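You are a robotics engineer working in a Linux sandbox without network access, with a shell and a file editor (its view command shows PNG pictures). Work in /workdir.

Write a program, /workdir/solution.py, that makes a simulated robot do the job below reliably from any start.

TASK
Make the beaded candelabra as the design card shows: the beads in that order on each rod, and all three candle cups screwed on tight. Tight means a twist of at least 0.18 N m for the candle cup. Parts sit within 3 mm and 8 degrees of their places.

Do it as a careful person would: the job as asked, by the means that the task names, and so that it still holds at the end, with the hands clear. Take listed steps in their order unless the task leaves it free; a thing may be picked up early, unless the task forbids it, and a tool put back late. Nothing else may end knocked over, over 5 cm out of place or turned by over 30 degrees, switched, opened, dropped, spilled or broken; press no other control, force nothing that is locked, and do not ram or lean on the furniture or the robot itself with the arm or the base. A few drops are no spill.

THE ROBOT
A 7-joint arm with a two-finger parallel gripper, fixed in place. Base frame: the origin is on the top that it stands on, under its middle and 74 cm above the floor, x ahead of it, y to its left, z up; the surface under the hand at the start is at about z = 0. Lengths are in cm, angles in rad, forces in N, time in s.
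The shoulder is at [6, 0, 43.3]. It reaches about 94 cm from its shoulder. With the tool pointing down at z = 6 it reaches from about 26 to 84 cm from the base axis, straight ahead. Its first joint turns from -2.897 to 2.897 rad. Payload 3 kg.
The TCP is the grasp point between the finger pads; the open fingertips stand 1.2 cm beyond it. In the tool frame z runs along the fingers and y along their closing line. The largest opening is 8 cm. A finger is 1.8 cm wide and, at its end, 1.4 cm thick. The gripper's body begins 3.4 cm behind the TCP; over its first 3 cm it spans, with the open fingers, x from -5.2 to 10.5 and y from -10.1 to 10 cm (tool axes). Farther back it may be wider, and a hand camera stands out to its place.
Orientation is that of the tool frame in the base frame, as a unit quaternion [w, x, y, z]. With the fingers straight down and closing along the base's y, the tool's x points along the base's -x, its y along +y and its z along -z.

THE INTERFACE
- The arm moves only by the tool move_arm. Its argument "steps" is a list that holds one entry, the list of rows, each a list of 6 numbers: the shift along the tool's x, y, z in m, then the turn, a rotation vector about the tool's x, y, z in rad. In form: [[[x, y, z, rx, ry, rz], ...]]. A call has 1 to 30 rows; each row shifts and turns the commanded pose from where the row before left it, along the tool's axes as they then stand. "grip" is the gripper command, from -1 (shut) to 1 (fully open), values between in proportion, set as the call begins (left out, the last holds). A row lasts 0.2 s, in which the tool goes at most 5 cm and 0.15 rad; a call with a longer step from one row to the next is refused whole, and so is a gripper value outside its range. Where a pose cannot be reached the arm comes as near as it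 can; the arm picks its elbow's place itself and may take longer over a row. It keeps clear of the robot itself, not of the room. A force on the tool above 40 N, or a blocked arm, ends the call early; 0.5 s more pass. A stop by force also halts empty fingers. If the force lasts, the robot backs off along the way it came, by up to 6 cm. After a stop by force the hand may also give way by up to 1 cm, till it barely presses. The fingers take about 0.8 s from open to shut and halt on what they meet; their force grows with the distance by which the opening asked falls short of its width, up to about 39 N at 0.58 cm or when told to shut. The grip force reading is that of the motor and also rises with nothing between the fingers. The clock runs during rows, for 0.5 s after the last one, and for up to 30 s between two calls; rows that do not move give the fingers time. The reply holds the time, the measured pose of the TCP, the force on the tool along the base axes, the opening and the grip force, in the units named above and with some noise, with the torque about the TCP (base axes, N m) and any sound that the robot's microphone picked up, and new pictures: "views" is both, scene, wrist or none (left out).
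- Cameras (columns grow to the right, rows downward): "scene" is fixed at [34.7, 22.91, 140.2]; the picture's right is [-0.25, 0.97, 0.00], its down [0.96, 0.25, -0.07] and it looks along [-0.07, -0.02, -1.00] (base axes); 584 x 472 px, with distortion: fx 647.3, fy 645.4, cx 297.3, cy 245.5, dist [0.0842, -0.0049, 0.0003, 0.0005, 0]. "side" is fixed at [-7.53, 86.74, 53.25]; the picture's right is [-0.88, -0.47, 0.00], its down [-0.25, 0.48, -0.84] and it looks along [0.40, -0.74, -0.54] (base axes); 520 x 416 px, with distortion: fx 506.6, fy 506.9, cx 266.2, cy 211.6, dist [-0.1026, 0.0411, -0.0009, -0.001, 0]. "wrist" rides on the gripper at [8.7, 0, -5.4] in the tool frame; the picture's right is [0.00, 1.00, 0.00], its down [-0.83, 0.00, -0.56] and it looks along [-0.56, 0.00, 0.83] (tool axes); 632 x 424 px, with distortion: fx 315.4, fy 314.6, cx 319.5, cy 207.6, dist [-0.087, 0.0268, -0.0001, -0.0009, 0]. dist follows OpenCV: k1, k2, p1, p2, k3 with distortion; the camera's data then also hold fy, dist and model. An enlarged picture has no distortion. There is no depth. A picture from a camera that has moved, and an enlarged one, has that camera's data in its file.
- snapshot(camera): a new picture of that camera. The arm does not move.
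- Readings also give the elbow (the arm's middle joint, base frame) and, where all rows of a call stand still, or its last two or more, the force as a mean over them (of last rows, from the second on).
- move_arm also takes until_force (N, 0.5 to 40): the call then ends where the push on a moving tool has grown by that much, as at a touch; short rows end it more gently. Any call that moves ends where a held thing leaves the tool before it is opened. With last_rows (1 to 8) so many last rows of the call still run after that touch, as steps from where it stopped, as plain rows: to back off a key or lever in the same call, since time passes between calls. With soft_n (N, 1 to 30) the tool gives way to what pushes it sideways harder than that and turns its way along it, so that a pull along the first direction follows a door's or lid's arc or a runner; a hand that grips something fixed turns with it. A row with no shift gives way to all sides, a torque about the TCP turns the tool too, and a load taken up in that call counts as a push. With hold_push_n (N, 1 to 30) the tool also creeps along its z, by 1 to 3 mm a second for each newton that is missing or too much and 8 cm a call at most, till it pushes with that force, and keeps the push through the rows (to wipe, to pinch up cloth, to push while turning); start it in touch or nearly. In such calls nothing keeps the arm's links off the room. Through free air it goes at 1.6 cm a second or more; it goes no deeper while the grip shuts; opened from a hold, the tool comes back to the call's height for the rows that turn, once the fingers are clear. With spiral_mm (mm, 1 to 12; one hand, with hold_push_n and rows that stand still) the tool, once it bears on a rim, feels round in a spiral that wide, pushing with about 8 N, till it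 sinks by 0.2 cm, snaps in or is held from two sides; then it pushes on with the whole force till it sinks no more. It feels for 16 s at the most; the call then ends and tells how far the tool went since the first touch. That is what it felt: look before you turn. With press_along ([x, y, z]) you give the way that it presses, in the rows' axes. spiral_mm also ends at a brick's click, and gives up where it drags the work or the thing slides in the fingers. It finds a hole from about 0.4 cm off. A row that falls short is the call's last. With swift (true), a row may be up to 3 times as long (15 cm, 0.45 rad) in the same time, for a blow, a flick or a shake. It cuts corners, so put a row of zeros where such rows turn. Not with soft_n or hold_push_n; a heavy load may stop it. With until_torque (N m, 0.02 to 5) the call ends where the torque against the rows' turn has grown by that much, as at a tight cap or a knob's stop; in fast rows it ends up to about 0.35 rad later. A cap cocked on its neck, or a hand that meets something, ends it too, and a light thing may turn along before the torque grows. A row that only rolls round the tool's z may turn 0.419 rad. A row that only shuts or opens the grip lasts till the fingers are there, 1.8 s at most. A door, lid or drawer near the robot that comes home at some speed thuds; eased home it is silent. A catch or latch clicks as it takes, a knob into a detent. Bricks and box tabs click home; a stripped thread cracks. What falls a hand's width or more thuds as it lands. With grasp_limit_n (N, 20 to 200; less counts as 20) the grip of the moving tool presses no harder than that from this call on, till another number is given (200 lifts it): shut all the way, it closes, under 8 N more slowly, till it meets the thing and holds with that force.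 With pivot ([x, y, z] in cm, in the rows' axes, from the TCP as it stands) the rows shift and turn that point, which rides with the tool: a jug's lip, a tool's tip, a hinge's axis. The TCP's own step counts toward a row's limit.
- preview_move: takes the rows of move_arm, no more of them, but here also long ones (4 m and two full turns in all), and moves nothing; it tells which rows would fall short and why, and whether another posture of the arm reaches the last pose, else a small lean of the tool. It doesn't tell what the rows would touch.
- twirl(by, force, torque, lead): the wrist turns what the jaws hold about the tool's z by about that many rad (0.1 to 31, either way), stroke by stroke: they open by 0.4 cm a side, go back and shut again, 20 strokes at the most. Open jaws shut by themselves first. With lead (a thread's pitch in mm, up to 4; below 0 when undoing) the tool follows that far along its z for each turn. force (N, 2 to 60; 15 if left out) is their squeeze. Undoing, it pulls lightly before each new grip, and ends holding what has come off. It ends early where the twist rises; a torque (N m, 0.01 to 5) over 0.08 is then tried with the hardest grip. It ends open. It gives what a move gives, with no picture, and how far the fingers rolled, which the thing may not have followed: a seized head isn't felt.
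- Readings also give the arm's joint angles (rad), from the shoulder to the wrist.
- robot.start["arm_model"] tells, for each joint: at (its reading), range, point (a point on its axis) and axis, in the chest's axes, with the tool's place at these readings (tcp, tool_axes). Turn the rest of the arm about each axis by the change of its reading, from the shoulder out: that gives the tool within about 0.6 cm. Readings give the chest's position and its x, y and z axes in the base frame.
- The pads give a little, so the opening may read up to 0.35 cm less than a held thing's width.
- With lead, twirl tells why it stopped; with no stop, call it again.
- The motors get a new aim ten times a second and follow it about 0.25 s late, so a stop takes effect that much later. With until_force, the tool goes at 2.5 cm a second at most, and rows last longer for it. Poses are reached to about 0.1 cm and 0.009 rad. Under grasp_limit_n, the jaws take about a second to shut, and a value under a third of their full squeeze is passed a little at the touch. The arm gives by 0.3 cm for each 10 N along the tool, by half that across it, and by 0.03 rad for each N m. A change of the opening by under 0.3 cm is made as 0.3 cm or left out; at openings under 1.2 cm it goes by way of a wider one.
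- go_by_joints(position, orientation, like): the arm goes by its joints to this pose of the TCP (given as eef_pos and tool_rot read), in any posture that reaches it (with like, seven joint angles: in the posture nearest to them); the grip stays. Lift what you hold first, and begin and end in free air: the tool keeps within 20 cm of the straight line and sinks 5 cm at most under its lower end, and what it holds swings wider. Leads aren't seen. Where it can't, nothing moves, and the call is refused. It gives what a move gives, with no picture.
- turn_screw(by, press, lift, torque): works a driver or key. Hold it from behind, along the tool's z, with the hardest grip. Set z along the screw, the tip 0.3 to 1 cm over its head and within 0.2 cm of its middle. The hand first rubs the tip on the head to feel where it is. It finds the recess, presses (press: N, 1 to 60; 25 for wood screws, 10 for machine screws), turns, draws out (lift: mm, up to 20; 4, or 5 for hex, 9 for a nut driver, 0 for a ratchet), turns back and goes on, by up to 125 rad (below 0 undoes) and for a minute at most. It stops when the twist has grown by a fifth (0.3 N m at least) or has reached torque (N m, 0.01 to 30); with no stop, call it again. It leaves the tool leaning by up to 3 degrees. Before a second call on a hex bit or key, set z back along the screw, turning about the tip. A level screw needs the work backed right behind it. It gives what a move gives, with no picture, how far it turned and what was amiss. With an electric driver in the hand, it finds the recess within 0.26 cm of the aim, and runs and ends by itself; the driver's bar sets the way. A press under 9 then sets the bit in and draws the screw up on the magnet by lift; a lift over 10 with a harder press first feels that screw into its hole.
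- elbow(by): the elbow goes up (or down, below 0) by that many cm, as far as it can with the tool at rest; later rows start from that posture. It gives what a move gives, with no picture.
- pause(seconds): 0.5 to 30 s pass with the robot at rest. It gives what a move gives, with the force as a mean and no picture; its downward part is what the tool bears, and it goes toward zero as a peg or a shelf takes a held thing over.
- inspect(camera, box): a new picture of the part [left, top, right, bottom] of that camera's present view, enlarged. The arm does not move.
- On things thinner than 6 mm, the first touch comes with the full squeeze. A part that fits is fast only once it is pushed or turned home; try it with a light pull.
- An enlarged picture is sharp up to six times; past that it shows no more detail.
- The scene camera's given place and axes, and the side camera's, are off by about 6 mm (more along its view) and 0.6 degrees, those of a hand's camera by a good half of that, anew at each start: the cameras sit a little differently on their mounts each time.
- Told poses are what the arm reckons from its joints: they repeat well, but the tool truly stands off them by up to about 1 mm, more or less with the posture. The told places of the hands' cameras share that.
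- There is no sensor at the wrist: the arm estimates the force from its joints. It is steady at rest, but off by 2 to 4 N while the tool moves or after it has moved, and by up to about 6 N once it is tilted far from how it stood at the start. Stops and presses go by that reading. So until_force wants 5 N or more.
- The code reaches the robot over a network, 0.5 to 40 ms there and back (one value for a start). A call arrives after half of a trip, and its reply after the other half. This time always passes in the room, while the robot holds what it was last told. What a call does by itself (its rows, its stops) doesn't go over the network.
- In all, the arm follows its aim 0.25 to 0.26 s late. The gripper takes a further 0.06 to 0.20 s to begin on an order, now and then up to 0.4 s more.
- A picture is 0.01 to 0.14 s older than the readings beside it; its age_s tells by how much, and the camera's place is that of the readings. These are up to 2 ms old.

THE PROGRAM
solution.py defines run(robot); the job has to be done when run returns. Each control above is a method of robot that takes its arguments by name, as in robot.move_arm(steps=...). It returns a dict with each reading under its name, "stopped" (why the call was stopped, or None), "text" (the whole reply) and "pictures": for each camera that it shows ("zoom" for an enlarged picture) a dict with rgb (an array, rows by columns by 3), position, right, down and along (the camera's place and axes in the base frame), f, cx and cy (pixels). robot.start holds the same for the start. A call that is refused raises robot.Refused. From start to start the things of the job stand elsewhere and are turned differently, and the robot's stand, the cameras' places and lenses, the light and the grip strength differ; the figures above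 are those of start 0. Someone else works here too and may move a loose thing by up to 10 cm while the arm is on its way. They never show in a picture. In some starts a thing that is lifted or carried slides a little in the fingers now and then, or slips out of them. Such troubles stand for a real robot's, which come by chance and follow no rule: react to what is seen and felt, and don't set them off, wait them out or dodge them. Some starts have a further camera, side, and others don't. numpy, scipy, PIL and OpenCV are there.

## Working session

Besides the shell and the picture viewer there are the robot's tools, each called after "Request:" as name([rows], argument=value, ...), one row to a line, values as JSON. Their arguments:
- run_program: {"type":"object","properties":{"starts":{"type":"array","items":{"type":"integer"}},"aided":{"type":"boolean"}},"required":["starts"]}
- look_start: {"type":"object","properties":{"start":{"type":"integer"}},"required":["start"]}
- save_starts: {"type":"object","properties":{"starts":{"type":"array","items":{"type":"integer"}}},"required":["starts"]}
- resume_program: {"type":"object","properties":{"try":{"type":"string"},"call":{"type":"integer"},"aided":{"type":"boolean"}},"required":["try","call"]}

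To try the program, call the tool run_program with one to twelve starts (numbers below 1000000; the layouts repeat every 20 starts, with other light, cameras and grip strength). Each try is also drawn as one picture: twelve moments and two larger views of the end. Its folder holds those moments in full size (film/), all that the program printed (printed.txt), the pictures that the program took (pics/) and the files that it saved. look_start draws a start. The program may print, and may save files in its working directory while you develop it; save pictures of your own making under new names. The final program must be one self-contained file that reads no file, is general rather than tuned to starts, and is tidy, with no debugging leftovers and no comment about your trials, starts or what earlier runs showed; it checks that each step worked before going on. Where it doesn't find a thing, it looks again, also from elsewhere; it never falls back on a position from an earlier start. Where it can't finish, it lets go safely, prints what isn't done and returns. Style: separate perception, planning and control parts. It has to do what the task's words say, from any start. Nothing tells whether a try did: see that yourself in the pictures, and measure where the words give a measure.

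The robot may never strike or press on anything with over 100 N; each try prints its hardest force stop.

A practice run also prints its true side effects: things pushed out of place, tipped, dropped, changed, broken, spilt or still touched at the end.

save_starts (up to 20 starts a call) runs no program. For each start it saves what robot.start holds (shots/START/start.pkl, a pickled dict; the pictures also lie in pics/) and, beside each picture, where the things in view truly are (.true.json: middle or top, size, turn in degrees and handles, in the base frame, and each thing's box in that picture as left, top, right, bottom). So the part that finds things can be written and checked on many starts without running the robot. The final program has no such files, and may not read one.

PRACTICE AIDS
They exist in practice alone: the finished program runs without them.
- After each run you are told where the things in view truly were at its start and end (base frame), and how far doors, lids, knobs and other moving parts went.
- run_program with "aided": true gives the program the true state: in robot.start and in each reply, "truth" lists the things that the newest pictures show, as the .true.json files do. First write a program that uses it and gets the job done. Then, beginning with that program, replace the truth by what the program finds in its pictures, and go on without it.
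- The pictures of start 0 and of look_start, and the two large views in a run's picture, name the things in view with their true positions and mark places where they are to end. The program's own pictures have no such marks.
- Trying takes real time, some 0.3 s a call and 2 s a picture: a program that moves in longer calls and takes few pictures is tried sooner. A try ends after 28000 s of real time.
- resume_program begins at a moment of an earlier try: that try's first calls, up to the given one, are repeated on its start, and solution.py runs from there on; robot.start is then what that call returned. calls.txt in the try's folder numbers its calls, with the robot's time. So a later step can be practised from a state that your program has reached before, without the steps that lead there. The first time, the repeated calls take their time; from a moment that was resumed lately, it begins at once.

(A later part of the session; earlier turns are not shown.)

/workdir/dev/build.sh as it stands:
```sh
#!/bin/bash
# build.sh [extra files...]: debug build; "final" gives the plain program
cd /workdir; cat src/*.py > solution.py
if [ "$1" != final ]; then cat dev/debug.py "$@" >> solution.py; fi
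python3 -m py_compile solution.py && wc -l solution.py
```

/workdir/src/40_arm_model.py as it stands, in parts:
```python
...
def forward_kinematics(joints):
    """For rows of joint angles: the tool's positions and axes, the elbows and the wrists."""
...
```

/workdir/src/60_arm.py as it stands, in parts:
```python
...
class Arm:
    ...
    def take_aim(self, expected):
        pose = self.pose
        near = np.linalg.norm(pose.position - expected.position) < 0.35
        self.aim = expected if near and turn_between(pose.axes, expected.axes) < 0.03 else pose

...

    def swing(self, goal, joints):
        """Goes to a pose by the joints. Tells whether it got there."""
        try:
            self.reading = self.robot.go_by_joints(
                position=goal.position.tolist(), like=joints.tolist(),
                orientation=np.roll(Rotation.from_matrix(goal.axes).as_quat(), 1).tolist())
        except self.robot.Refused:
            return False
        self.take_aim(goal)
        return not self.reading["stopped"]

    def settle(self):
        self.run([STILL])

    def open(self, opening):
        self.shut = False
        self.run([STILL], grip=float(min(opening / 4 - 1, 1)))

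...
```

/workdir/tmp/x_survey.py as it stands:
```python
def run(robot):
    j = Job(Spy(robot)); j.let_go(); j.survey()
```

Request:
resume_program(try="009_start5", call=166)

```text
start 5: the program ran to its end; ended at 171 s after 10 calls; force stops 0; side effects: candle bead03 is still touched; picture: runs/010_start5/film.png
truly, at the start (base frame, cm): candelabra base middle [34.5, 14.1, 7.5], turned -114.0 degrees; spacer bead middle [31.5, 42.0, 1.3], turned -84.0 degrees; round bead middle [26.5, 43.6, 2.1], turned 130.0 degrees; barrel bead middle [35.0, 48.0, 2.1], turned -137.0 degrees; spacer bead middle [32.1, 34.3, 1.3], turned 76.0 degrees; spacer bead middle [26.7, -16.9, 1.3], turned 94.0 degrees; round bead middle [29.8, -22.2, 2.1], turned -118.0 degrees; barrel bead middle [25.9, -6.6, 2.1], turned 174.0 degrees; spacer bead middle [41.6, -9.3, 1.3], turned 169.0 degrees; spacer bead middle [41.3, -21.6, 1.3], turned 119.0 degrees; round bead middle [18.0, 50.3, 1.3], turned -139.0 degrees; disc bead middle [25.8, -11.5, 1.4], turned 22.0 degrees; barrel bead middle [39.5, 33.2, 2.1], turned -121.0 degrees; disc bead middle [33.8, -11.9, 1.4], turned -29.0 degrees; round bead middle [27.7, 35.5, 2.1], turned -79.0 degrees; spacer bead middle [33.4, -2.1, 0.5], turned 63.0 degrees
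truly, at the end (base frame, cm): candelabra base middle [34.5, 14.1, 7.5], turned -114.0 degrees; spacer bead middle [31.5, 42.0, 1.3], turned -84.0 degrees; round bead middle [26.5, 43.6, 2.1], turned 130.0 degrees; barrel bead middle [35.0, 48.0, 2.1], turned -137.0 degrees; spacer bead middle [31.0, 6.2, 20.7], turned 171.0 degrees; spacer bead middle [26.7, -16.9, 1.3], turned 94.0 degrees; round bead middle [29.8, -22.2, 2.1], turned -118.0 degrees; barrel bead middle [25.9, -6.6, 2.1], turned 174.0 degrees; spacer bead middle [41.6, -9.3, 1.3], turned 169.0 degrees; spacer bead middle [41.3, -21.6, 1.3], turned 119.0 degrees; round bead middle [18.0, 50.3, 1.3], turned -139.0 degrees; disc bead middle [25.8, -11.5, 1.4], turned 22.0 degrees; barrel bead middle [39.5, 33.2, 2.1], turned -121.0 degrees; disc bead middle [33.8, -11.9, 1.4], turned -29.0 degrees; round bead middle [27.7, 35.5, 2.1], turned -79.0 degrees; spacer bead middle [33.4, -2.1, 0.5], turned 63.0 degrees
[32.08 34.23 19.1 ] [ 0.94  0.17 -0.02  2.63  0.    0.35  0.74]
[1 163s] REFUSED go_by_joints it found no way there; nothing moved
direct False [31.    6.25 19.1 ] [ 1.06  0.26 -0.98  2.67 -2.56 -0.39  0.86] -> [ 0.94  0.17 -0.02  2.63  0.    0.35  0.74] 0.0s
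[2 163s] REFUSED go_by_joints it found no way there; nothing moved
direct False [31.    6.25 21.4 ] [ 1.24  0.2  -1.12  2.65 -2.72 -0.44  1.05] -> [ 0.94  0.17 -0.02  2.63  0.    0.35  0.74] 0.0s
[3 163s] REFUSED go_by_joints it found no way there; nothing moved
direct False [33.9  7.  21.4] [ 1.14  0.28 -1.04  2.56 -2.61 -0.49  0.95] -> [ 0.94  0.17 -0.02  2.63  0.    0.35  0.74] 0.0s
[4 163s] REFUSED go_by_joints it found no way there; nothing moved
direct False [33.9  7.  19.1] [ 1.    0.32 -0.92  2.57 -2.51 -0.44  0.83] -> [ 0.94  0.17 -0.02  2.63  0.    0.35  0.74] 0.0s
[5 163s] REFUSED go_by_joints it found no way there; nothing moved
direct False [33.25 -2.25 19.1 ] [ 0.69  0.29 -0.94  2.62 -2.54 -0.42  0.52] -> [ 0.94  0.17 -0.02  2.63  0.    0.35  0.74] 0.0s
hop0.25 True [38.49 31.89 20.46] [ 1.02  0.18 -0.3   2.63 -0.68  0.15  0.82] -> [ 1.02  0.17 -0.3   2.63 -0.66  0.15  0.81] 1.7s
hop0.50 True [39.3  27.9  20.88] [ 1.09  0.18 -0.57  2.64 -1.36 -0.05  0.9 ] -> [ 1.11  0.18 -0.59  2.64 -1.35 -0.05  0.89] 1.7s
hop0.75 True [35.96 19.62 20.41] [ 1.16  0.19 -0.85  2.64 -2.04 -0.24  0.97] -> [ 1.18  0.18 -0.86  2.65 -2.01 -0.24  0.94] 1.6s
hop1.00 True [31.    6.25 21.4 ] [ 1.24  0.2  -1.12  2.65 -2.72 -0.44  1.05] -> [ 1.27  0.21 -1.16  2.65 -2.68 -0.45  1.  ] 1.6s
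[1.492, 0.401, -1.473, 2.717, -2.3, -0.546, 0.574]
```

```bash
cd /workdir; python3 - <<'E'
s=open('src/60_arm.py').read()
a=s.index('    def swing'); b=s.index('    def settle')
s=s[:a]+'''    def swing(self, goal, joints):
        """Goes to a pose by turning the joints evenly, in short hops. Tells whether it got there."""
        path = np.linspace(self.joints, joints, int(np.abs(joints - self.joints).max() / 0.8) + 2)[1:]
        poses = [*map(Pose, *forward_kinematics(path)[:2])][:-1] + [goal]
        for pose, like in zip(poses, path):
            try:
                self.reading = self.robot.go_by_joints(
                    position=pose.position.tolist(), like=like.tolist(),
                    orientation=np.roll(Rotation.from_matrix(pose.axes).as_quat(), 1).tolist())
            except self.robot.Refused:
                return False
            self.take_aim(pose)
            if self.reading["stopped"]:
                return False
        return True

'''+s[b:]
open('src/60_arm.py','w').write(s)
E
dev/build.sh tmp/x_survey.py
```

```text
1647 solution.py
```

Request:
run_program(starts=[1,3,7,9,10,11,12,14,16,18,19])

```text
start 1: the program ran to its end; ended at 58 s after 76 calls; force stops 0; side effects: none; picture: runs/011_start1/film.png
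truly, at the start (base frame, cm): candelabra base middle [36.7, 14.6, 7.5], turned -89.0 degrees; spacer bead middle [31.7, 45.9, 1.3], turned 75.0 degrees; round bead middle [25.8, 44.6, 2.1], turned -59.0 degrees; barrel bead middle [32.9, 50.2, 2.1], turned 168.0 degrees; spacer bead middle [27.6, 32.8, 1.3], turned -153.0 degrees; spacer bead middle [27.4, -7.6, 1.3], turned 139.0 degrees; round bead middle [27.5, -25.2, 2.1], turned -166.0 degrees; barrel bead middle [33.8, -3.0, 1.2], turned -168.0 degrees; spacer bead middle [37.5, -10.8, 1.3], turned 92.0 degrees; spacer bead middle [22.9, -9.1, 0.9], turned 0.0 degrees; round bead middle [26.4, 50.4, 2.1], turned 128.0 degrees; disc bead middle [42.3, -10.5, 1.4], turned -123.0 degrees; barrel bead middle [26.0, 39.1, 2.1], turned 119.0 degrees; disc bead middle [33.2, -18.4, 1.4], turned -110.0 degrees; round bead middle [32.5, 41.2, 2.1], turned -38.0 degrees; spacer bead middle [40.0, -16.7, 1.3], turned -104.0 degrees
truly, at the end (base frame, cm): candelabra base middle [36.7, 14.6, 7.5], turned -89.0 degrees; spacer bead middle [31.7, 45.9, 1.3], turned 75.0 degrees; round bead middle [25.8, 44.6, 2.1], turned -59.0 degrees; barrel bead middle [32.9, 50.2, 2.1], turned 168.0 degrees; spacer bead middle [27.6, 32.8, 1.3], turned -153.0 degrees; spacer bead middle [27.4, -7.6, 1.3], turned 139.0 degrees; round bead middle [27.5, -25.2, 2.1], turned -166.0 degrees; barrel bead middle [33.8, -3.0, 1.2], turned -168.0 degrees; spacer bead middle [37.5, -10.8, 1.3], turned 92.0 degrees; spacer bead middle [22.9, -9.1, 0.9], turned 0.0 degrees; round bead middle [26.4, 50.4, 2.1], turned 128.0 degrees; disc bead middle [42.3, -10.5, 1.4], turned -123.0 degrees; barrel bead middle [26.0, 39.1, 2.1], turned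 119.0 degrees; disc bead middle [33.2, -18.4, 1.4], turned -110.0 degrees; round bead middle [32.5, 41.2, 2.1], turned -38.0 degrees; spacer bead middle [40.0, -16.7, 1.3], turned -104.0 degrees
[76 58s] base [36.51 14.69] 90.2 sc 0.93 mount [ 0.09  0.46  0.71 -0.    0.   -0.  ] purple(42,-10)0.98 cup(28,-20)0.97 gold(38,-11)0.97 gold(28,-8)0.96 gold(40,-16)0.96 teal(26,45)0.96 teal(28,-25)0.95 green(32,42)0.95 green(26,50)0.94 blue(34,-3)0.94 purple(33,-18)0.94 gold(32,46)0.93 cup(36,34)0.92 cup(41,43)0.91 blue(33,50)0.90 blue(26,39)0.87 gold(23,-9)0.85 gold(28,33)0.81 9.6s

start 3: the program ran to its end; ended at 58 s after 76 calls; force stops 0; side effects: none; picture: runs/011_start3/film.png
truly, at the start (base frame, cm): candelabra base middle [37.9, 2.2, 7.5], turned 86.0 degrees; spacer bead middle [33.6, 30.8, 1.3], turned -20.0 degrees; round bead middle [26.5, 30.6, 2.1], turned 135.0 degrees; barrel bead middle [29.0, 42.5, 1.3], turned -27.0 degrees; spacer bead middle [29.2, 24.8, 1.3], turned 69.0 degrees; spacer bead middle [24.7, -27.6, 1.3], turned 91.0 degrees; round bead middle [29.5, -33.6, 2.1], turned 152.0 degrees; barrel bead middle [27.0, -16.7, 2.1], turned 131.0 degrees; spacer bead middle [31.1, -22.2, 1.3], turned -149.0 degrees; spacer bead middle [22.1, -35.9, 0.9], turned 169.0 degrees; round bead middle [23.0, 37.2, 2.1], turned 100.0 degrees; disc bead middle [39.1, -29.8, 1.4], turned -118.0 degrees; barrel bead middle [28.1, 19.5, 2.1], turned -60.0 degrees; disc bead middle [31.2, -27.4, 1.4], turned -109.0 degrees; round bead middle [42.4, 22.1, 2.1], turned -88.0 degrees; spacer bead middle [24.6, -22.4, 1.3], turned -29.0 degrees
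truly, at the end (base frame, cm): candelabra base middle [37.9, 2.2, 7.5], turned 86.0 degrees; spacer bead middle [33.6, 30.8, 1.3], turned -20.0 degrees; round bead middle [26.5, 30.6, 2.1], turned 135.0 degrees; barrel bead middle [29.0, 42.5, 1.3], turned -27.0 degrees; spacer bead middle [29.2, 24.8, 1.3], turned 69.0 degrees; spacer bead middle [24.7, -27.6, 1.3], turned 91.0 degrees; round bead middle [29.5, -33.6, 2.1], turned 152.0 degrees; barrel bead middle [27.0, -16.7, 2.1], turned 131.0 degrees; spacer bead middle [31.1, -22.2, 1.3], turned -149.0 degrees; spacer bead middle [22.1, -35.9, 0.9], turned 169.0 degrees; round bead middle [23.0, 37.2, 2.1], turned 100.0 degrees; disc bead middle [39.1, -29.8, 1.4], turned -118.0 degrees; barrel bead middle [28.1, 19.5, 2.1], turned -60.0 degrees; disc bead middle [31.2, -27.4, 1.4], turned -109.0 degrees; round bead middle [42.4, 22.1, 2.1], turned -88.0 degrees; spacer bead middle [24.6, -22.4, 1.3], turned -29.0 degrees
[76 58s] base [37.72  2.27] 86.1 sc 0.93 mount [ 0.24 -0.02 -0.55  0.   -0.    0.  ] purple(39,-30)0.98 teal(26,31)0.97 green(42,22)0.97 gold(31,-22)0.97 gold(24,-22)0.97 teal(30,-34)0.96 gold(29,25)0.96 green(23,37)0.96 gold(25,-28)0.96 cup(41,29)0.94 blue(27,-17)0.94 blue(28,20)0.93 cup(38,-22)0.93 blue(29,42)0.92 cup(40,36)0.92 gold(22,-36)0.90 purple(31,-28)0.89 gold(34,31)0.83 10.4s

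start 7: the program ran to its end; ended at 56 s after 76 calls; force stops 0; side effects: none; picture: runs/011_start7/film.png
truly, at the start (base frame, cm): candelabra base middle [33.7, 16.3, 7.5], turned -167.0 degrees; spacer bead middle [35.2, 42.9, 1.3], turned 32.0 degrees; round bead middle [26.5, 43.6, 2.1], turned 130.0 degrees; barrel bead middle [34.8, 48.1, 2.1], turned -1.0 degrees; spacer bead middle [41.6, 32.3, 1.3], turned -165.0 degrees; spacer bead middle [35.9, -4.1, 1.3], turned 15.0 degrees; round bead middle [28.0, -27.5, 1.5], turned 10.0 degrees; barrel bead middle [42.7, -8.0, 2.1], turned -145.0 degrees; spacer bead middle [37.6, -11.1, 1.3], turned -110.0 degrees; spacer bead middle [21.8, -17.7, 0.5], turned 70.0 degrees; round bead middle [17.9, 48.8, 1.3], turned -102.0 degrees; disc bead middle [26.6, -5.5, 1.4], turned -95.0 degrees; barrel bead middle [29.2, 32.3, 2.1], turned -78.0 degrees; disc bead middle [33.0, -16.6, 1.4], turned -110.0 degrees; round bead middle [24.3, 36.8, 2.1], turned 127.0 degrees; spacer bead middle [26.8, -15.0, 1.3], turned -45.0 degrees
truly, at the end (base frame, cm): candelabra base middle [33.7, 16.3, 7.5], turned -167.0 degrees; spacer bead middle [35.2, 42.9, 1.3], turned 32.0 degrees; round bead middle [26.5, 43.6, 2.1], turned 130.0 degrees; barrel bead middle [34.8, 48.1, 2.1], turned -1.0 degrees; spacer bead middle [41.6, 32.3, 1.3], turned -165.0 degrees; spacer bead middle [35.9, -4.1, 1.3], turned 15.0 degrees; round bead middle [28.0, -27.5, 1.5], turned 10.0 degrees; barrel bead middle [42.7, -8.0, 2.1], turned -145.0 degrees; spacer bead middle [37.6, -11.1, 1.3], turned -110.0 degrees; spacer bead middle [21.8, -17.7, 0.5], turned 70.0 degrees; round bead middle [17.9, 48.8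, 1.3], turned -102.0 degrees; disc bead middle [26.6, -5.5, 1.4], turned -95.0 degrees; barrel bead middle [29.2, 32.3, 2.1], turned -78.0 degrees; disc bead middle [33.0, -16.6, 1.4], turned -110.0 degrees; round bead middle [24.3, 36.8, 2.1], turned 127.0 degrees; spacer bead middle [26.8, -15.0, 1.3], turned -45.0 degrees
[76 56s] base [33.65 16.33] 12.5 sc 0.89 mount [-0.29  0.22 -1.09 -0.    0.   -0.  ] purple(26,-6)0.98 gold(38,-11)0.97 gold(42,32)0.97 gold(35,43)0.97 teal(26,44)0.96 gold(27,-15)0.96 green(24,37)0.96 cup(40,-17)0.96 gold(22,-18)0.95 blue(29,32)0.94 gold(36,-4)0.94 blue(42,-8)0.94 green(18,49)0.93 blue(35,48)0.91 cup(40,41)0.91 purple(33,-17)0.90 cup(41,48)0.87 teal(28,-27)0.84 10.1s

start 9: the program ran to its end; ended at 55 s after 75 calls; force stops 0; side effects: none; picture: runs/011_start9/film.png
truly, at the start (base frame, cm): candelabra base middle [33.3, 14.6, 7.5], turned 165.0 degrees; spacer bead middle [35.0, 43.0, 1.3], turned 68.0 degrees; round bead middle [32.6, 31.3, 2.1], turned -91.0 degrees; barrel bead middle [38.4, 48.3, 2.1], turned 93.0 degrees; spacer bead middle [27.3, 40.7, 1.3], turned 107.0 degrees; spacer bead middle [32.7, -13.2, 1.3], turned -135.0 degrees; round bead middle [31.7, -21.2, 2.1], turned 118.0 degrees; barrel bead middle [26.5, -6.2, 2.1], turned 170.0 degrees; spacer bead middle [41.7, -9.9, 1.3], turned -15.0 degrees; spacer bead middle [26.1, -25.7, 0.5], turned 122.0 degrees; round bead middle [32.8, 56.8, 1.3], turned -86.0 degrees; disc bead middle [34.7, -5.8, 1.4], turned 170.0 degrees; barrel bead middle [38.7, 29.9, 2.1], turned 97.0 degrees; disc bead middle [40.5, -4.1, 1.4], turned 46.0 degrees; round bead middle [30.1, 45.3, 2.1], turned 147.0 degrees; spacer bead middle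 [27.7, -11.4, 1.3], turned 170.0 degrees
truly, at the end (base frame, cm): candelabra base middle [33.3, 14.6, 7.5], turned 165.0 degrees; spacer bead middle [35.0, 43.0, 1.3], turned 68.0 degrees; round bead middle [32.6, 31.3, 2.1], turned -91.0 degrees; barrel bead middle [38.4, 48.3, 2.1], turned 93.0 degrees; spacer bead middle [27.3, 40.7, 1.3], turned 107.0 degrees; spacer bead middle [32.7, -13.2, 1.3], turned -135.0 degrees; round bead middle [31.7, -21.2, 2.1], turned 118.0 degrees; barrel bead middle [26.5, -6.2, 2.1], turned 170.0 degrees; spacer bead middle [41.7, -9.9, 1.3], turned -15.0 degrees; spacer bead middle [26.1, -25.7, 0.5], turned 122.0 degrees; round bead middle [32.8, 56.8, 1.3], turned -86.0 degrees; disc bead middle [34.7, -5.8, 1.4], turned 170.0 degrees; barrel bead middle [38.7, 29.9, 2.1], turned 97.0 degrees; disc bead middle [40.5, -4.1, 1.4], turned 46.0 degrees; round bead middle [30.1, 45.3, 2.1], turned 147.0 degrees; spacer bead middle [27.7, -11.4, 1.3], turned 170.0 degrees
[75 55s] base [33.24 14.48] 164.9 sc 0.92 mount [ 0.1  -0.04 -0.49  0.   -0.   -0.01] purple(35,-6)0.98 gold(42,-10)0.98 gold(28,-12)0.97 gold(33,-13)0.97 gold(35,43)0.96 teal(32,-21)0.96 gold(26,-26)0.96 cup(43,-16)0.95 green(30,46)0.94 teal(32,31)0.93 cup(43,38)0.92 blue(26,-6)0.92 blue(38,48)0.89 green(32,56)0.88 blue(39,30)0.88 cup(43,45)0.87 gold(27,41)0.83 purple(40,-4)0.80 10.5s

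start 10: the program ran to its end; ended at 55 s after 76 calls; force stops 0; side effects: none; picture: runs/011_start10/film.png
truly, at the start (base frame, cm): candelabra base middle [37.6, 3.8, 7.5], turned 94.0 degrees; spacer bead middle [34.5, 19.6, 0.7], turned -14.0 degrees; round bead middle [24.4, 30.9, 2.1], turned 50.0 degrees; barrel bead middle [33.8, 39.5, 2.1], turned -20.0 degrees; spacer bead middle [33.5, 33.7, 1.3], turned 125.0 degrees; spacer bead middle [24.3, -16.9, 1.3], turned -117.0 degrees; round bead middle [37.5, -44.4, 1.3], turned 31.0 degrees; barrel bead middle [39.1, -10.8, 1.3], turned -138.0 degrees; spacer bead middle [25.7, -27.1, 1.3], turned 5.0 degrees; spacer bead middle [29.2, -34.7, 1.3], turned 124.0 degrees; round bead middle [26.5, 38.8, 2.1], turned 130.0 degrees; disc bead middle [32.6, -15.7, 1.4], turned -174.0 degrees; barrel bead middle [42.8, 24.7, 2.1], turned 11.0 degrees; disc bead middle [39.1, -21.3, 1.4], turned 77.0 degrees; round bead middle [27.5, 24.0, 2.1], turned -155.0 degrees; spacer bead middle [34.1, -26.3, 1.3], turned 62.0 degrees
truly, at the end (base frame, cm): candelabra base middle [37.6, 3.8, 7.5], turned 94.0 degrees; spacer bead middle [34.5, 19.6, 0.7], turned -14.0 degrees; round bead middle [24.4, 30.9, 2.1], turned 50.0 degrees; barrel bead middle [33.8, 39.5, 2.1], turned -20.0 degrees; spacer bead middle [33.5, 33.7, 1.3], turned 125.0 degrees; spacer bead middle [24.3, -16.9, 1.3], turned -117.0 degrees; round bead middle [37.5, -44.4, 1.3], turned 31.0 degrees; barrel bead middle [39.1, -10.8, 1.3], turned -138.0 degrees; spacer bead middle [25.7, -27.1, 1.3], turned 5.0 degrees; spacer bead middle [29.2, -34.7, 1.3], turned 124.0 degrees; round bead middle [26.5, 38.8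, 2.1], turned 130.0 degrees; disc bead middle [32.6, -15.7, 1.4], turned -174.0 degrees; barrel bead middle [42.8, 24.7, 2.1], turned 11.0 degrees; disc bead middle [39.1, -21.3, 1.4], turned 77.0 degrees; round bead middle [27.5, 24.0, 2.1], turned -155.0 degrees; spacer bead middle [34.1, -26.3, 1.3], turned 62.0 degrees
[76 55s] base [37.38  3.84] 94.2 sc 0.92 mount [-0.08  0.23  0.29 -0.   -0.01  0.  ] green(28,24)0.97 gold(29,-35)0.97 gold(26,-27)0.96 teal(24,31)0.96 gold(34,-26)0.96 green(26,39)0.96 gold(34,20)0.95 cup(40,-28)0.95 cup(35,26)0.95 purple(39,-21)0.94 blue(39,-11)0.94 cup(42,34)0.93 blue(34,40)0.92 blue(43,25)0.91 purple(32,-16)0.90 gold(24,-17)0.90 teal(38,-44)0.89 gold(34,34)0.88 10.0s

start 11: the program ran to its end; ended at 57 s after 76 calls; force stops 0; side effects: none; picture: runs/011_start11/film.png
truly, at the start (base frame, cm): candelabra base middle [36.4, 13.2, 7.5], turned 90.0 degrees; spacer bead middle [33.7, 44.0, 1.3], turned -24.0 degrees; round bead middle [26.5, 43.6, 2.1], turned 130.0 degrees; barrel bead middle [33.0, 48.8, 2.1], turned 170.0 degrees; spacer bead middle [26.5, 33.2, 1.3], turned -150.0 degrees; spacer bead middle [26.9, -17.3, 1.3], turned 40.0 degrees; round bead middle [44.0, 1.0, 1.3], turned -172.0 degrees; barrel bead middle [26.0, -5.8, 2.1], turned 167.0 degrees; spacer bead middle [31.6, -12.9, 1.3], turned -163.0 degrees; spacer bead middle [35.6, -21.8, 1.3], turned -90.0 degrees; round bead middle [26.5, 48.8, 2.1], turned 130.0 degrees; disc bead middle [35.4, -3.3, 1.1], turned 71.0 degrees; barrel bead middle [42.4, 35.3, 2.1], turned -21.0 degrees; disc bead middle [42.0, -11.2, 1.4], turned -40.0 degrees; round bead middle [26.5, 38.4, 2.1], turned -70.0 degrees; spacer bead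 middle [25.7, -11.0, 1.3], turned -33.0 degrees
truly, at the end (base frame, cm): candelabra base middle [36.4, 13.2, 7.5], turned 90.0 degrees; spacer bead middle [33.7, 44.0, 1.3], turned -24.0 degrees; round bead middle [26.5, 43.6, 2.1], turned 130.0 degrees; barrel bead middle [33.0, 48.8, 2.1], turned 170.0 degrees; spacer bead middle [26.5, 33.2, 1.3], turned -150.0 degrees; spacer bead middle [26.9, -17.3, 1.3], turned 40.0 degrees; round bead middle [44.0, 1.0, 1.3], turned -172.0 degrees; barrel bead middle [26.0, -5.8, 2.1], turned 167.0 degrees; spacer bead middle [31.6, -12.9, 1.3], turned -163.0 degrees; spacer bead middle [35.6, -21.8, 1.3], turned -90.0 degrees; round bead middle [26.5, 48.8, 2.1], turned 130.0 degrees; disc bead middle [35.4, -3.3, 1.1], turned 71.0 degrees; barrel bead middle [42.4, 35.3, 2.1], turned -21.0 degrees; disc bead middle [42.0, -11.2, 1.4], turned -40.0 degrees; round bead middle [26.5, 38.4, 2.1], turned -70.0 degrees; spacer bead middle [25.7, -11.0, 1.3], turned -33.0 degrees
[76 57s] base [36.02 13.2 ] 90.0 sc 0.91 mount [ 0.61 -0.13 -0.8  -0.   -0.    0.  ] purple(42,-11)0.98 gold(36,-22)0.98 gold(27,-17)0.98 purple(35,-3)0.98 gold(32,-13)0.97 gold(26,-11)0.96 cup(40,-17)0.96 gold(34,44)0.95 green(26,38)0.95 teal(26,44)0.95 blue(26,-6)0.95 green(26,49)0.95 blue(42,36)0.92 teal(44,1)0.92 cup(36,32)0.92 blue(33,49)0.91 cup(40,48)0.87 gold(26,33)0.84 10.1s

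start 12: the program ran to its end; ended at 58 s after 77 calls; force stops 0; side effects: none; picture: runs/011_start12/film.png
truly, at the start (base frame, cm): candelabra base middle [27.3, 20.0, 7.5], turned 140.0 degrees; spacer bead middle [28.0, 43.4, 1.3], turned 90.0 degrees; round bead middle [21.5, 48.6, 2.1], turned 130.0 degrees; barrel bead middle [40.1, 35.2, 1.3], turned -7.0 degrees; spacer bead middle [21.5, 38.2, 1.3], turned -150.0 degrees; spacer bead middle [20.9, -12.2, 1.3], turned 87.0 degrees; round bead middle [36.6, -19.1, 2.1], turned 42.0 degrees; barrel bead middle [21.5, -1.8, 2.1], turned 167.0 degrees; spacer bead middle [35.8, -0.7, 1.3], turned 87.0 degrees; spacer bead middle [30.5, -19.7, 1.3], turned -91.0 degrees; round bead middle [22.8, 54.8, 2.1], turned -146.0 degrees; disc bead middle [30.0, 2.2, 0.6], turned -16.0 degrees; barrel bead middle [35.0, 30.9, 1.3], turned 100.0 degrees; disc bead middle [27.0, -3.7, 1.4], turned 104.0 degrees; round bead middle [21.5, 43.4, 2.1], turned -70.0 degrees; spacer bead middle [21.2, -7.0, 1.3], turned -33.0 degrees
truly, at the end (base frame, cm): candelabra base middle [27.3, 20.0, 7.5], turned 140.0 degrees; spacer bead middle [28.0, 43.4, 1.3], turned 90.0 degrees; round bead middle [21.5, 48.6, 2.1], turned 130.0 degrees; barrel bead middle [40.1, 35.2, 1.3], turned -7.0 degrees; spacer bead middle [21.5, 38.2, 1.3], turned -150.0 degrees; spacer bead middle [20.9, -12.2, 1.3], turned 87.0 degrees; round bead middle [36.6, -19.1, 2.1], turned 42.0 degrees; barrel bead middle [21.5, -1.8, 2.1], turned 167.0 degrees; spacer bead middle [35.8, -0.7, 1.3], turned 87.0 degrees; spacer bead middle [30.5, -19.7, 1.3], turned -91.0 degrees; round bead middle [22.8, 54.8, 2.1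], turned -146.0 degrees; disc bead middle [30.0, 2.2, 0.6], turned -16.0 degrees; barrel bead middle [35.0, 30.9, 1.3], turned 100.0 degrees; disc bead middle [27.0, -3.7, 1.4], turned 104.0 degrees; round bead middle [21.5, 43.4, 2.1], turned -70.0 degrees; spacer bead middle [21.2, -7.0, 1.3], turned -33.0 degrees
[77 58s] base [27.17 19.96] 139.9 sc 0.92 mount [-0.1   0.08  0.24 -0.01  0.    0.01] purple(27,-4)0.98 gold(30,-20)0.98 cup(36,-10)0.97 purple(30,2)0.96 green(22,44)0.95 gold(21,-12)0.95 teal(36,-19)0.95 teal(22,49)0.94 green(23,55)0.94 gold(36,-1)0.93 blue(40,35)0.93 gold(28,44)0.92 cup(36,46)0.91 gold(21,-7)0.87 cup(36,53)0.85 blue(35,31)0.84 gold(22,38)0.81 blue(21,-2)0.71 9.7s

start 14: the program ran to its end; ended at 56 s after 76 calls; force stops 0; side effects: none; picture: runs/011_start14/film.png
truly, at the start (base frame, cm): candelabra base middle [29.7, 17.1, 7.5], turned -47.0 degrees; spacer bead middle [31.7, 39.8, 1.3], turned 115.0 degrees; round bead middle [26.5, 43.6, 2.1], turned 130.0 degrees; barrel bead middle [32.2, 49.5, 2.1], turned 4.0 degrees; spacer bead middle [26.5, 33.2, 1.3], turned -150.0 degrees; spacer bead middle [31.1, -10.4, 1.3], turned -40.0 degrees; round bead middle [31.7, -21.6, 2.1], turned 107.0 degrees; barrel bead middle [37.6, -17.1, 2.1], turned 133.0 degrees; spacer bead middle [36.1, -10.2, 1.3], turned 152.0 degrees; spacer bead middle [22.5, -22.7, 0.9], turned 122.0 degrees; round bead middle [37.9, 55.5, 1.3], turned -131.0 degrees; disc bead middle [26.8, -3.4, 1.2], turned 139.0 degrees; barrel bead middle [37.0, 34.2, 2.1], turned -47.0 degrees; disc bead middle [42.3, -19.8, 1.4], turned 1.0 degrees; round bead middle [26.5, 38.4, 2.1], turned -70.0 degrees; spacer bead middle [26.5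, -11.4, 1.3], turned -30.0 degrees
truly, at the end (base frame, cm): candelabra base middle [29.7, 17.1, 7.5], turned -47.0 degrees; spacer bead middle [31.7, 39.8, 1.3], turned 115.0 degrees; round bead middle [26.5, 43.6, 2.1], turned 130.0 degrees; barrel bead middle [32.2, 49.5, 2.1], turned 4.0 degrees; spacer bead middle [26.5, 33.2, 1.3], turned -150.0 degrees; spacer bead middle [31.1, -10.4, 1.3], turned -40.0 degrees; round bead middle [31.7, -21.6, 2.1], turned 107.0 degrees; barrel bead middle [37.6, -17.1, 2.1], turned 133.0 degrees; spacer bead middle [36.1, -10.2, 1.3], turned 152.0 degrees; spacer bead middle [22.5, -22.7, 0.9], turned 122.0 degrees; round bead middle [37.9, 55.5, 1.3], turned -131.0 degrees; disc bead middle [26.8, -3.4, 1.2], turned 139.0 degrees; barrel bead middle [37.0, 34.2, 2.1], turned -47.0 degrees; disc bead middle [42.3, -19.8, 1.4], turned 1.0 degrees; round bead middle [26.5, 38.4, 2.1], turned -70.0 degrees; spacer bead middle [26.5, -11.4, 1.3], turned -30.0 degrees
[76 56s] base [29.66 17.09] 133.1 sc 0.91 mount [-0.   -0.07  1.14  0.   -0.01 -0.  ] purple(42,-20)0.98 gold(36,-10)0.97 gold(26,-12)0.97 gold(31,-10)0.97 teal(32,-22)0.97 green(26,38)0.97 teal(26,44)0.96 cup(43,-5)0.95 gold(22,-23)0.95 blue(37,34)0.93 cup(43,35)0.92 cup(39,42)0.92 gold(32,40)0.92 blue(32,50)0.91 purple(27,-3)0.91 blue(38,-17)0.89 gold(26,33)0.85 green(38,55)0.82 10.0s

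start 16: the program ran to its end; ended at 58 s after 76 calls; force stops 0; side effects: none; picture: runs/011_start16/film.png
truly, at the start (base frame, cm): candelabra base middle [32.6, 13.0, 7.5], turned -84.0 degrees; spacer bead middle [34.6, 44.0, 1.3], turned 174.0 degrees; round bead middle [29.6, 43.9, 2.1], turned 94.0 degrees; barrel bead middle [31.1, 50.2, 2.1], turned -156.0 degrees; spacer bead middle [26.6, 30.1, 0.9], turned 71.0 degrees; spacer bead middle [24.5, -17.1, 1.3], turned 19.0 degrees; round bead middle [51.4, -12.9, 1.5], turned 54.0 degrees; barrel bead middle [27.3, 0.3, 1.3], turned -45.0 degrees; spacer bead middle [39.1, -10.4, 1.3], turned 157.0 degrees; spacer bead middle [33.2, -24.8, 0.9], turned 141.0 degrees; round bead middle [25.6, 56.8, 1.5], turned -49.0 degrees; disc bead middle [34.4, -6.5, 1.4], turned 74.0 degrees; barrel bead middle [39.6, 33.5, 2.1], turned 12.0 degrees; disc bead middle [32.2, -14.0, 1.4], turned -54.0 degrees; round bead middle [32.3, 38.7, 2.1], turned -115.0 degrees; spacer bead middle [41.9, -4.0, 1.3], turned -105.0 degrees
truly, at the end (base frame, cm): candelabra base middle [32.6, 13.0, 7.5], turned -84.0 degrees; spacer bead middle [34.6, 44.0, 1.3], turned 174.0 degrees; round bead middle [29.6, 43.9, 2.1], turned 94.0 degrees; barrel bead middle [31.1, 50.2, 2.1], turned -156.0 degrees; spacer bead middle [26.6, 30.1, 0.9], turned 71.0 degrees; spacer bead middle [24.5, -17.1, 1.3], turned 19.0 degrees; round bead middle [51.4, -12.9, 1.5], turned 54.0 degrees; barrel bead middle [27.3, 0.3, 1.3], turned -45.0 degrees; spacer bead middle [39.1, -10.4, 1.3], turned 157.0 degrees; spacer bead middle [33.2, -24.8, 0.9], turned 141.0 degrees; round bead middle [25.6, 56.8,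 1.5], turned -49.0 degrees; disc bead middle [34.4, -6.5, 1.4], turned 74.0 degrees; barrel bead middle [39.6, 33.5, 2.1], turned 12.0 degrees; disc bead middle [32.2, -14.0, 1.4], turned -54.0 degrees; round bead middle [32.3, 38.7, 2.1], turned -115.0 degrees; spacer bead middle [41.9, -4.0, 1.3], turned -105.0 degrees
[76 58s] base [32.49 13.04] 95.9 sc 0.94 mount [ 0.19  0.08 -0.21  0.    0.    0.  ] purple(34,-6)0.98 gold(24,-17)0.98 gold(42,-4)0.98 gold(39,-10)0.97 green(32,39)0.96 cup(40,-17)0.96 gold(35,44)0.95 teal(30,44)0.95 teal(51,-13)0.95 gold(33,-25)0.93 gold(26,30)0.93 green(26,57)0.92 blue(40,34)0.92 cup(40,40)0.91 blue(31,50)0.91 purple(32,-14)0.91 blue(27,0)0.91 cup(41,47)0.87 10.3s

start 18: the program ran to its end; ended at 58 s after 76 calls; force stops 0; side effects: none; picture: runs/011_start18/film.png
truly, at the start (base frame, cm): candelabra base middle [40.5, 1.2, 7.5], turned -36.0 degrees; spacer bead middle [24.7, 23.6, 1.3], turned -12.0 degrees; round bead middle [29.7, 21.5, 2.1], turned 84.0 degrees; barrel bead middle [12.1, 40.0, 1.3], turned -113.0 degrees; spacer bead middle [23.5, 13.9, 1.3], turned -105.0 degrees; spacer bead middle [65.1, -20.1, 1.3], turned 111.0 degrees; round bead middle [61.4, -26.0, 2.1], turned -75.0 degrees; barrel bead middle [63.6, -3.3, 2.1], turned 70.0 degrees; spacer bead middle [65.8, -7.5, 1.3], turned -124.0 degrees; spacer bead middle [73.3, -18.4, 1.3], turned 87.0 degrees; round bead middle [12.5, 25.0, 2.1], turned 175.0 degrees; disc bead middle [57.6, -9.5, 1.4], turned -154.0 degrees; barrel bead middle [26.2, 17.5, 2.1], turned 149.0 degrees; disc bead middle [60.5, -14.1, 1.4], turned -44.0 degrees; round bead middle [34.7, 24.4, 2.1], turned -135.0 degrees; spacer bead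 middle [57.4, -18.2, 1.3], turned -64.0 degrees
truly, at the end (base frame, cm): candelabra base middle [40.5, 1.2, 7.5], turned -36.0 degrees; spacer bead middle [24.7, 23.6, 1.3], turned -12.0 degrees; round bead middle [29.7, 21.5, 2.1], turned 84.0 degrees; barrel bead middle [12.1, 40.0, 1.3], turned -113.0 degrees; spacer bead middle [23.5, 13.9, 1.3], turned -105.0 degrees; spacer bead middle [65.1, -20.1, 1.3], turned 111.0 degrees; round bead middle [61.4, -26.0, 2.1], turned -75.0 degrees; barrel bead middle [63.6, -3.3, 2.1], turned 70.0 degrees; spacer bead middle [65.8, -7.5, 1.3], turned -124.0 degrees; spacer bead middle [73.3, -18.4, 1.3], turned 87.0 degrees; round bead middle [12.5, 25.0, 2.1], turned 175.0 degrees; disc bead middle [57.6, -9.5, 1.4], turned -154.0 degrees; barrel bead middle [26.2, 17.5, 2.1], turned 149.0 degrees; disc bead middle [60.5, -14.1, 1.4], turned -44.0 degrees; round bead middle [34.7, 24.4, 2.1], turned -135.0 degrees; spacer bead middle [57.4, -18.2, 1.3], turned -64.0 degrees
[76 58s] base [40.49  1.17] 143.7 sc 0.93 mount [-0.21  0.13  0.26  0.01 -0.    0.  ] teal(30,22)0.97 purple(58,-10)0.97 green(35,24)0.97 cup(24,34)0.96 purple(60,-14)0.96 gold(24,14)0.96 green(12,25)0.96 blue(26,18)0.95 gold(58,-18)0.95 cup(28,29)0.94 gold(66,-8)0.93 teal(62,-26)0.92 gold(25,24)0.92 gold(65,-20)0.91 blue(64,-3)0.89 blue(12,40)0.89 cup(70,-14)0.73 gold(73,-18)0.69 10.1s

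start 19: the program ran to its end; ended at 56 s after 76 calls; force stops 0; side effects: none; picture: runs/011_start19/film.png
truly, at the start (base frame, cm): candelabra base middle [36.4, 3.7, 7.5], turned -90.0 degrees; spacer bead middle [38.7, 32.6, 1.3], turned -21.0 degrees; round bead middle [32.4, 25.3, 2.1], turned -123.0 degrees; barrel bead middle [33.0, 38.8, 2.1], turned 170.0 degrees; spacer bead middle [40.4, 19.3, 0.5], turned -28.0 degrees; spacer bead middle [26.5, -26.6, 1.3], turned 90.0 degrees; round bead middle [48.1, -21.7, 1.3], turned -166.0 degrees; barrel bead middle [37.9, -20.3, 2.1], turned -54.0 degrees; spacer bead middle [30.9, -25.7, 1.3], turned -7.0 degrees; spacer bead middle [26.5, -31.8, 1.3], turned 90.0 degrees; round bead middle [23.0, 42.8, 1.3], turned 2.0 degrees; disc bead middle [42.7, -12.3, 0.9], turned -157.0 degrees; barrel bead middle [34.5, 33.5, 2.1], turned -80.0 degrees; disc bead middle [33.5, -13.0, 1.0], turned 30.0 degrees; round bead middle [25.5, 26.2, 2.1], turned -99.0 degrees; spacer bead middle [28.0, -19.7, 1.3], turned 112.0 degrees
truly, at the end (base frame, cm): candelabra base middle [36.4, 3.7, 7.5], turned -90.0 degrees; spacer bead middle [38.7, 32.6, 1.3], turned -21.0 degrees; round bead middle [32.4, 25.3, 2.1], turned -123.0 degrees; barrel bead middle [33.0, 38.8, 2.1], turned 170.0 degrees; spacer bead middle [40.4, 19.3, 0.5], turned -28.0 degrees; spacer bead middle [26.5, -26.6, 1.3], turned 90.0 degrees; round bead middle [48.1, -21.7, 1.3], turned -166.0 degrees; barrel bead middle [37.9, -20.3, 2.1], turned -54.0 degrees; spacer bead middle [30.9, -25.7, 1.3], turned -7.0 degrees; spacer bead middle [26.5, -31.8, 1.3], turned 90.0 degrees; round bead middle [23.0,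 42.8, 1.3], turned 2.0 degrees; disc bead middle [42.7, -12.3, 0.9], turned -157.0 degrees; barrel bead middle [34.5, 33.5, 2.1], turned -80.0 degrees; disc bead middle [33.5, -13.0, 1.0], turned 30.0 degrees; round bead middle [25.5, 26.2, 2.1], turned -99.0 degrees; spacer bead middle [28.0, -19.7, 1.3], turned 112.0 degrees
[76 56s] base [36.24  3.7 ] 89.9 sc 0.92 mount [-0.31  0.16  0.62 -0.    0.   -0.  ] purple(34,-13)0.98 purple(42,-12)0.98 gold(28,-20)0.97 gold(26,-32)0.97 green(26,26)0.97 teal(32,25)0.97 gold(39,32)0.97 cup(40,-28)0.95 gold(26,-27)0.95 gold(40,19)0.94 blue(33,39)0.94 green(23,43)0.93 teal(48,-22)0.92 cup(25,19)0.92 cup(40,38)0.92 blue(38,-20)0.92 blue(34,34)0.91 gold(31,-26)0.90 10.2s
```

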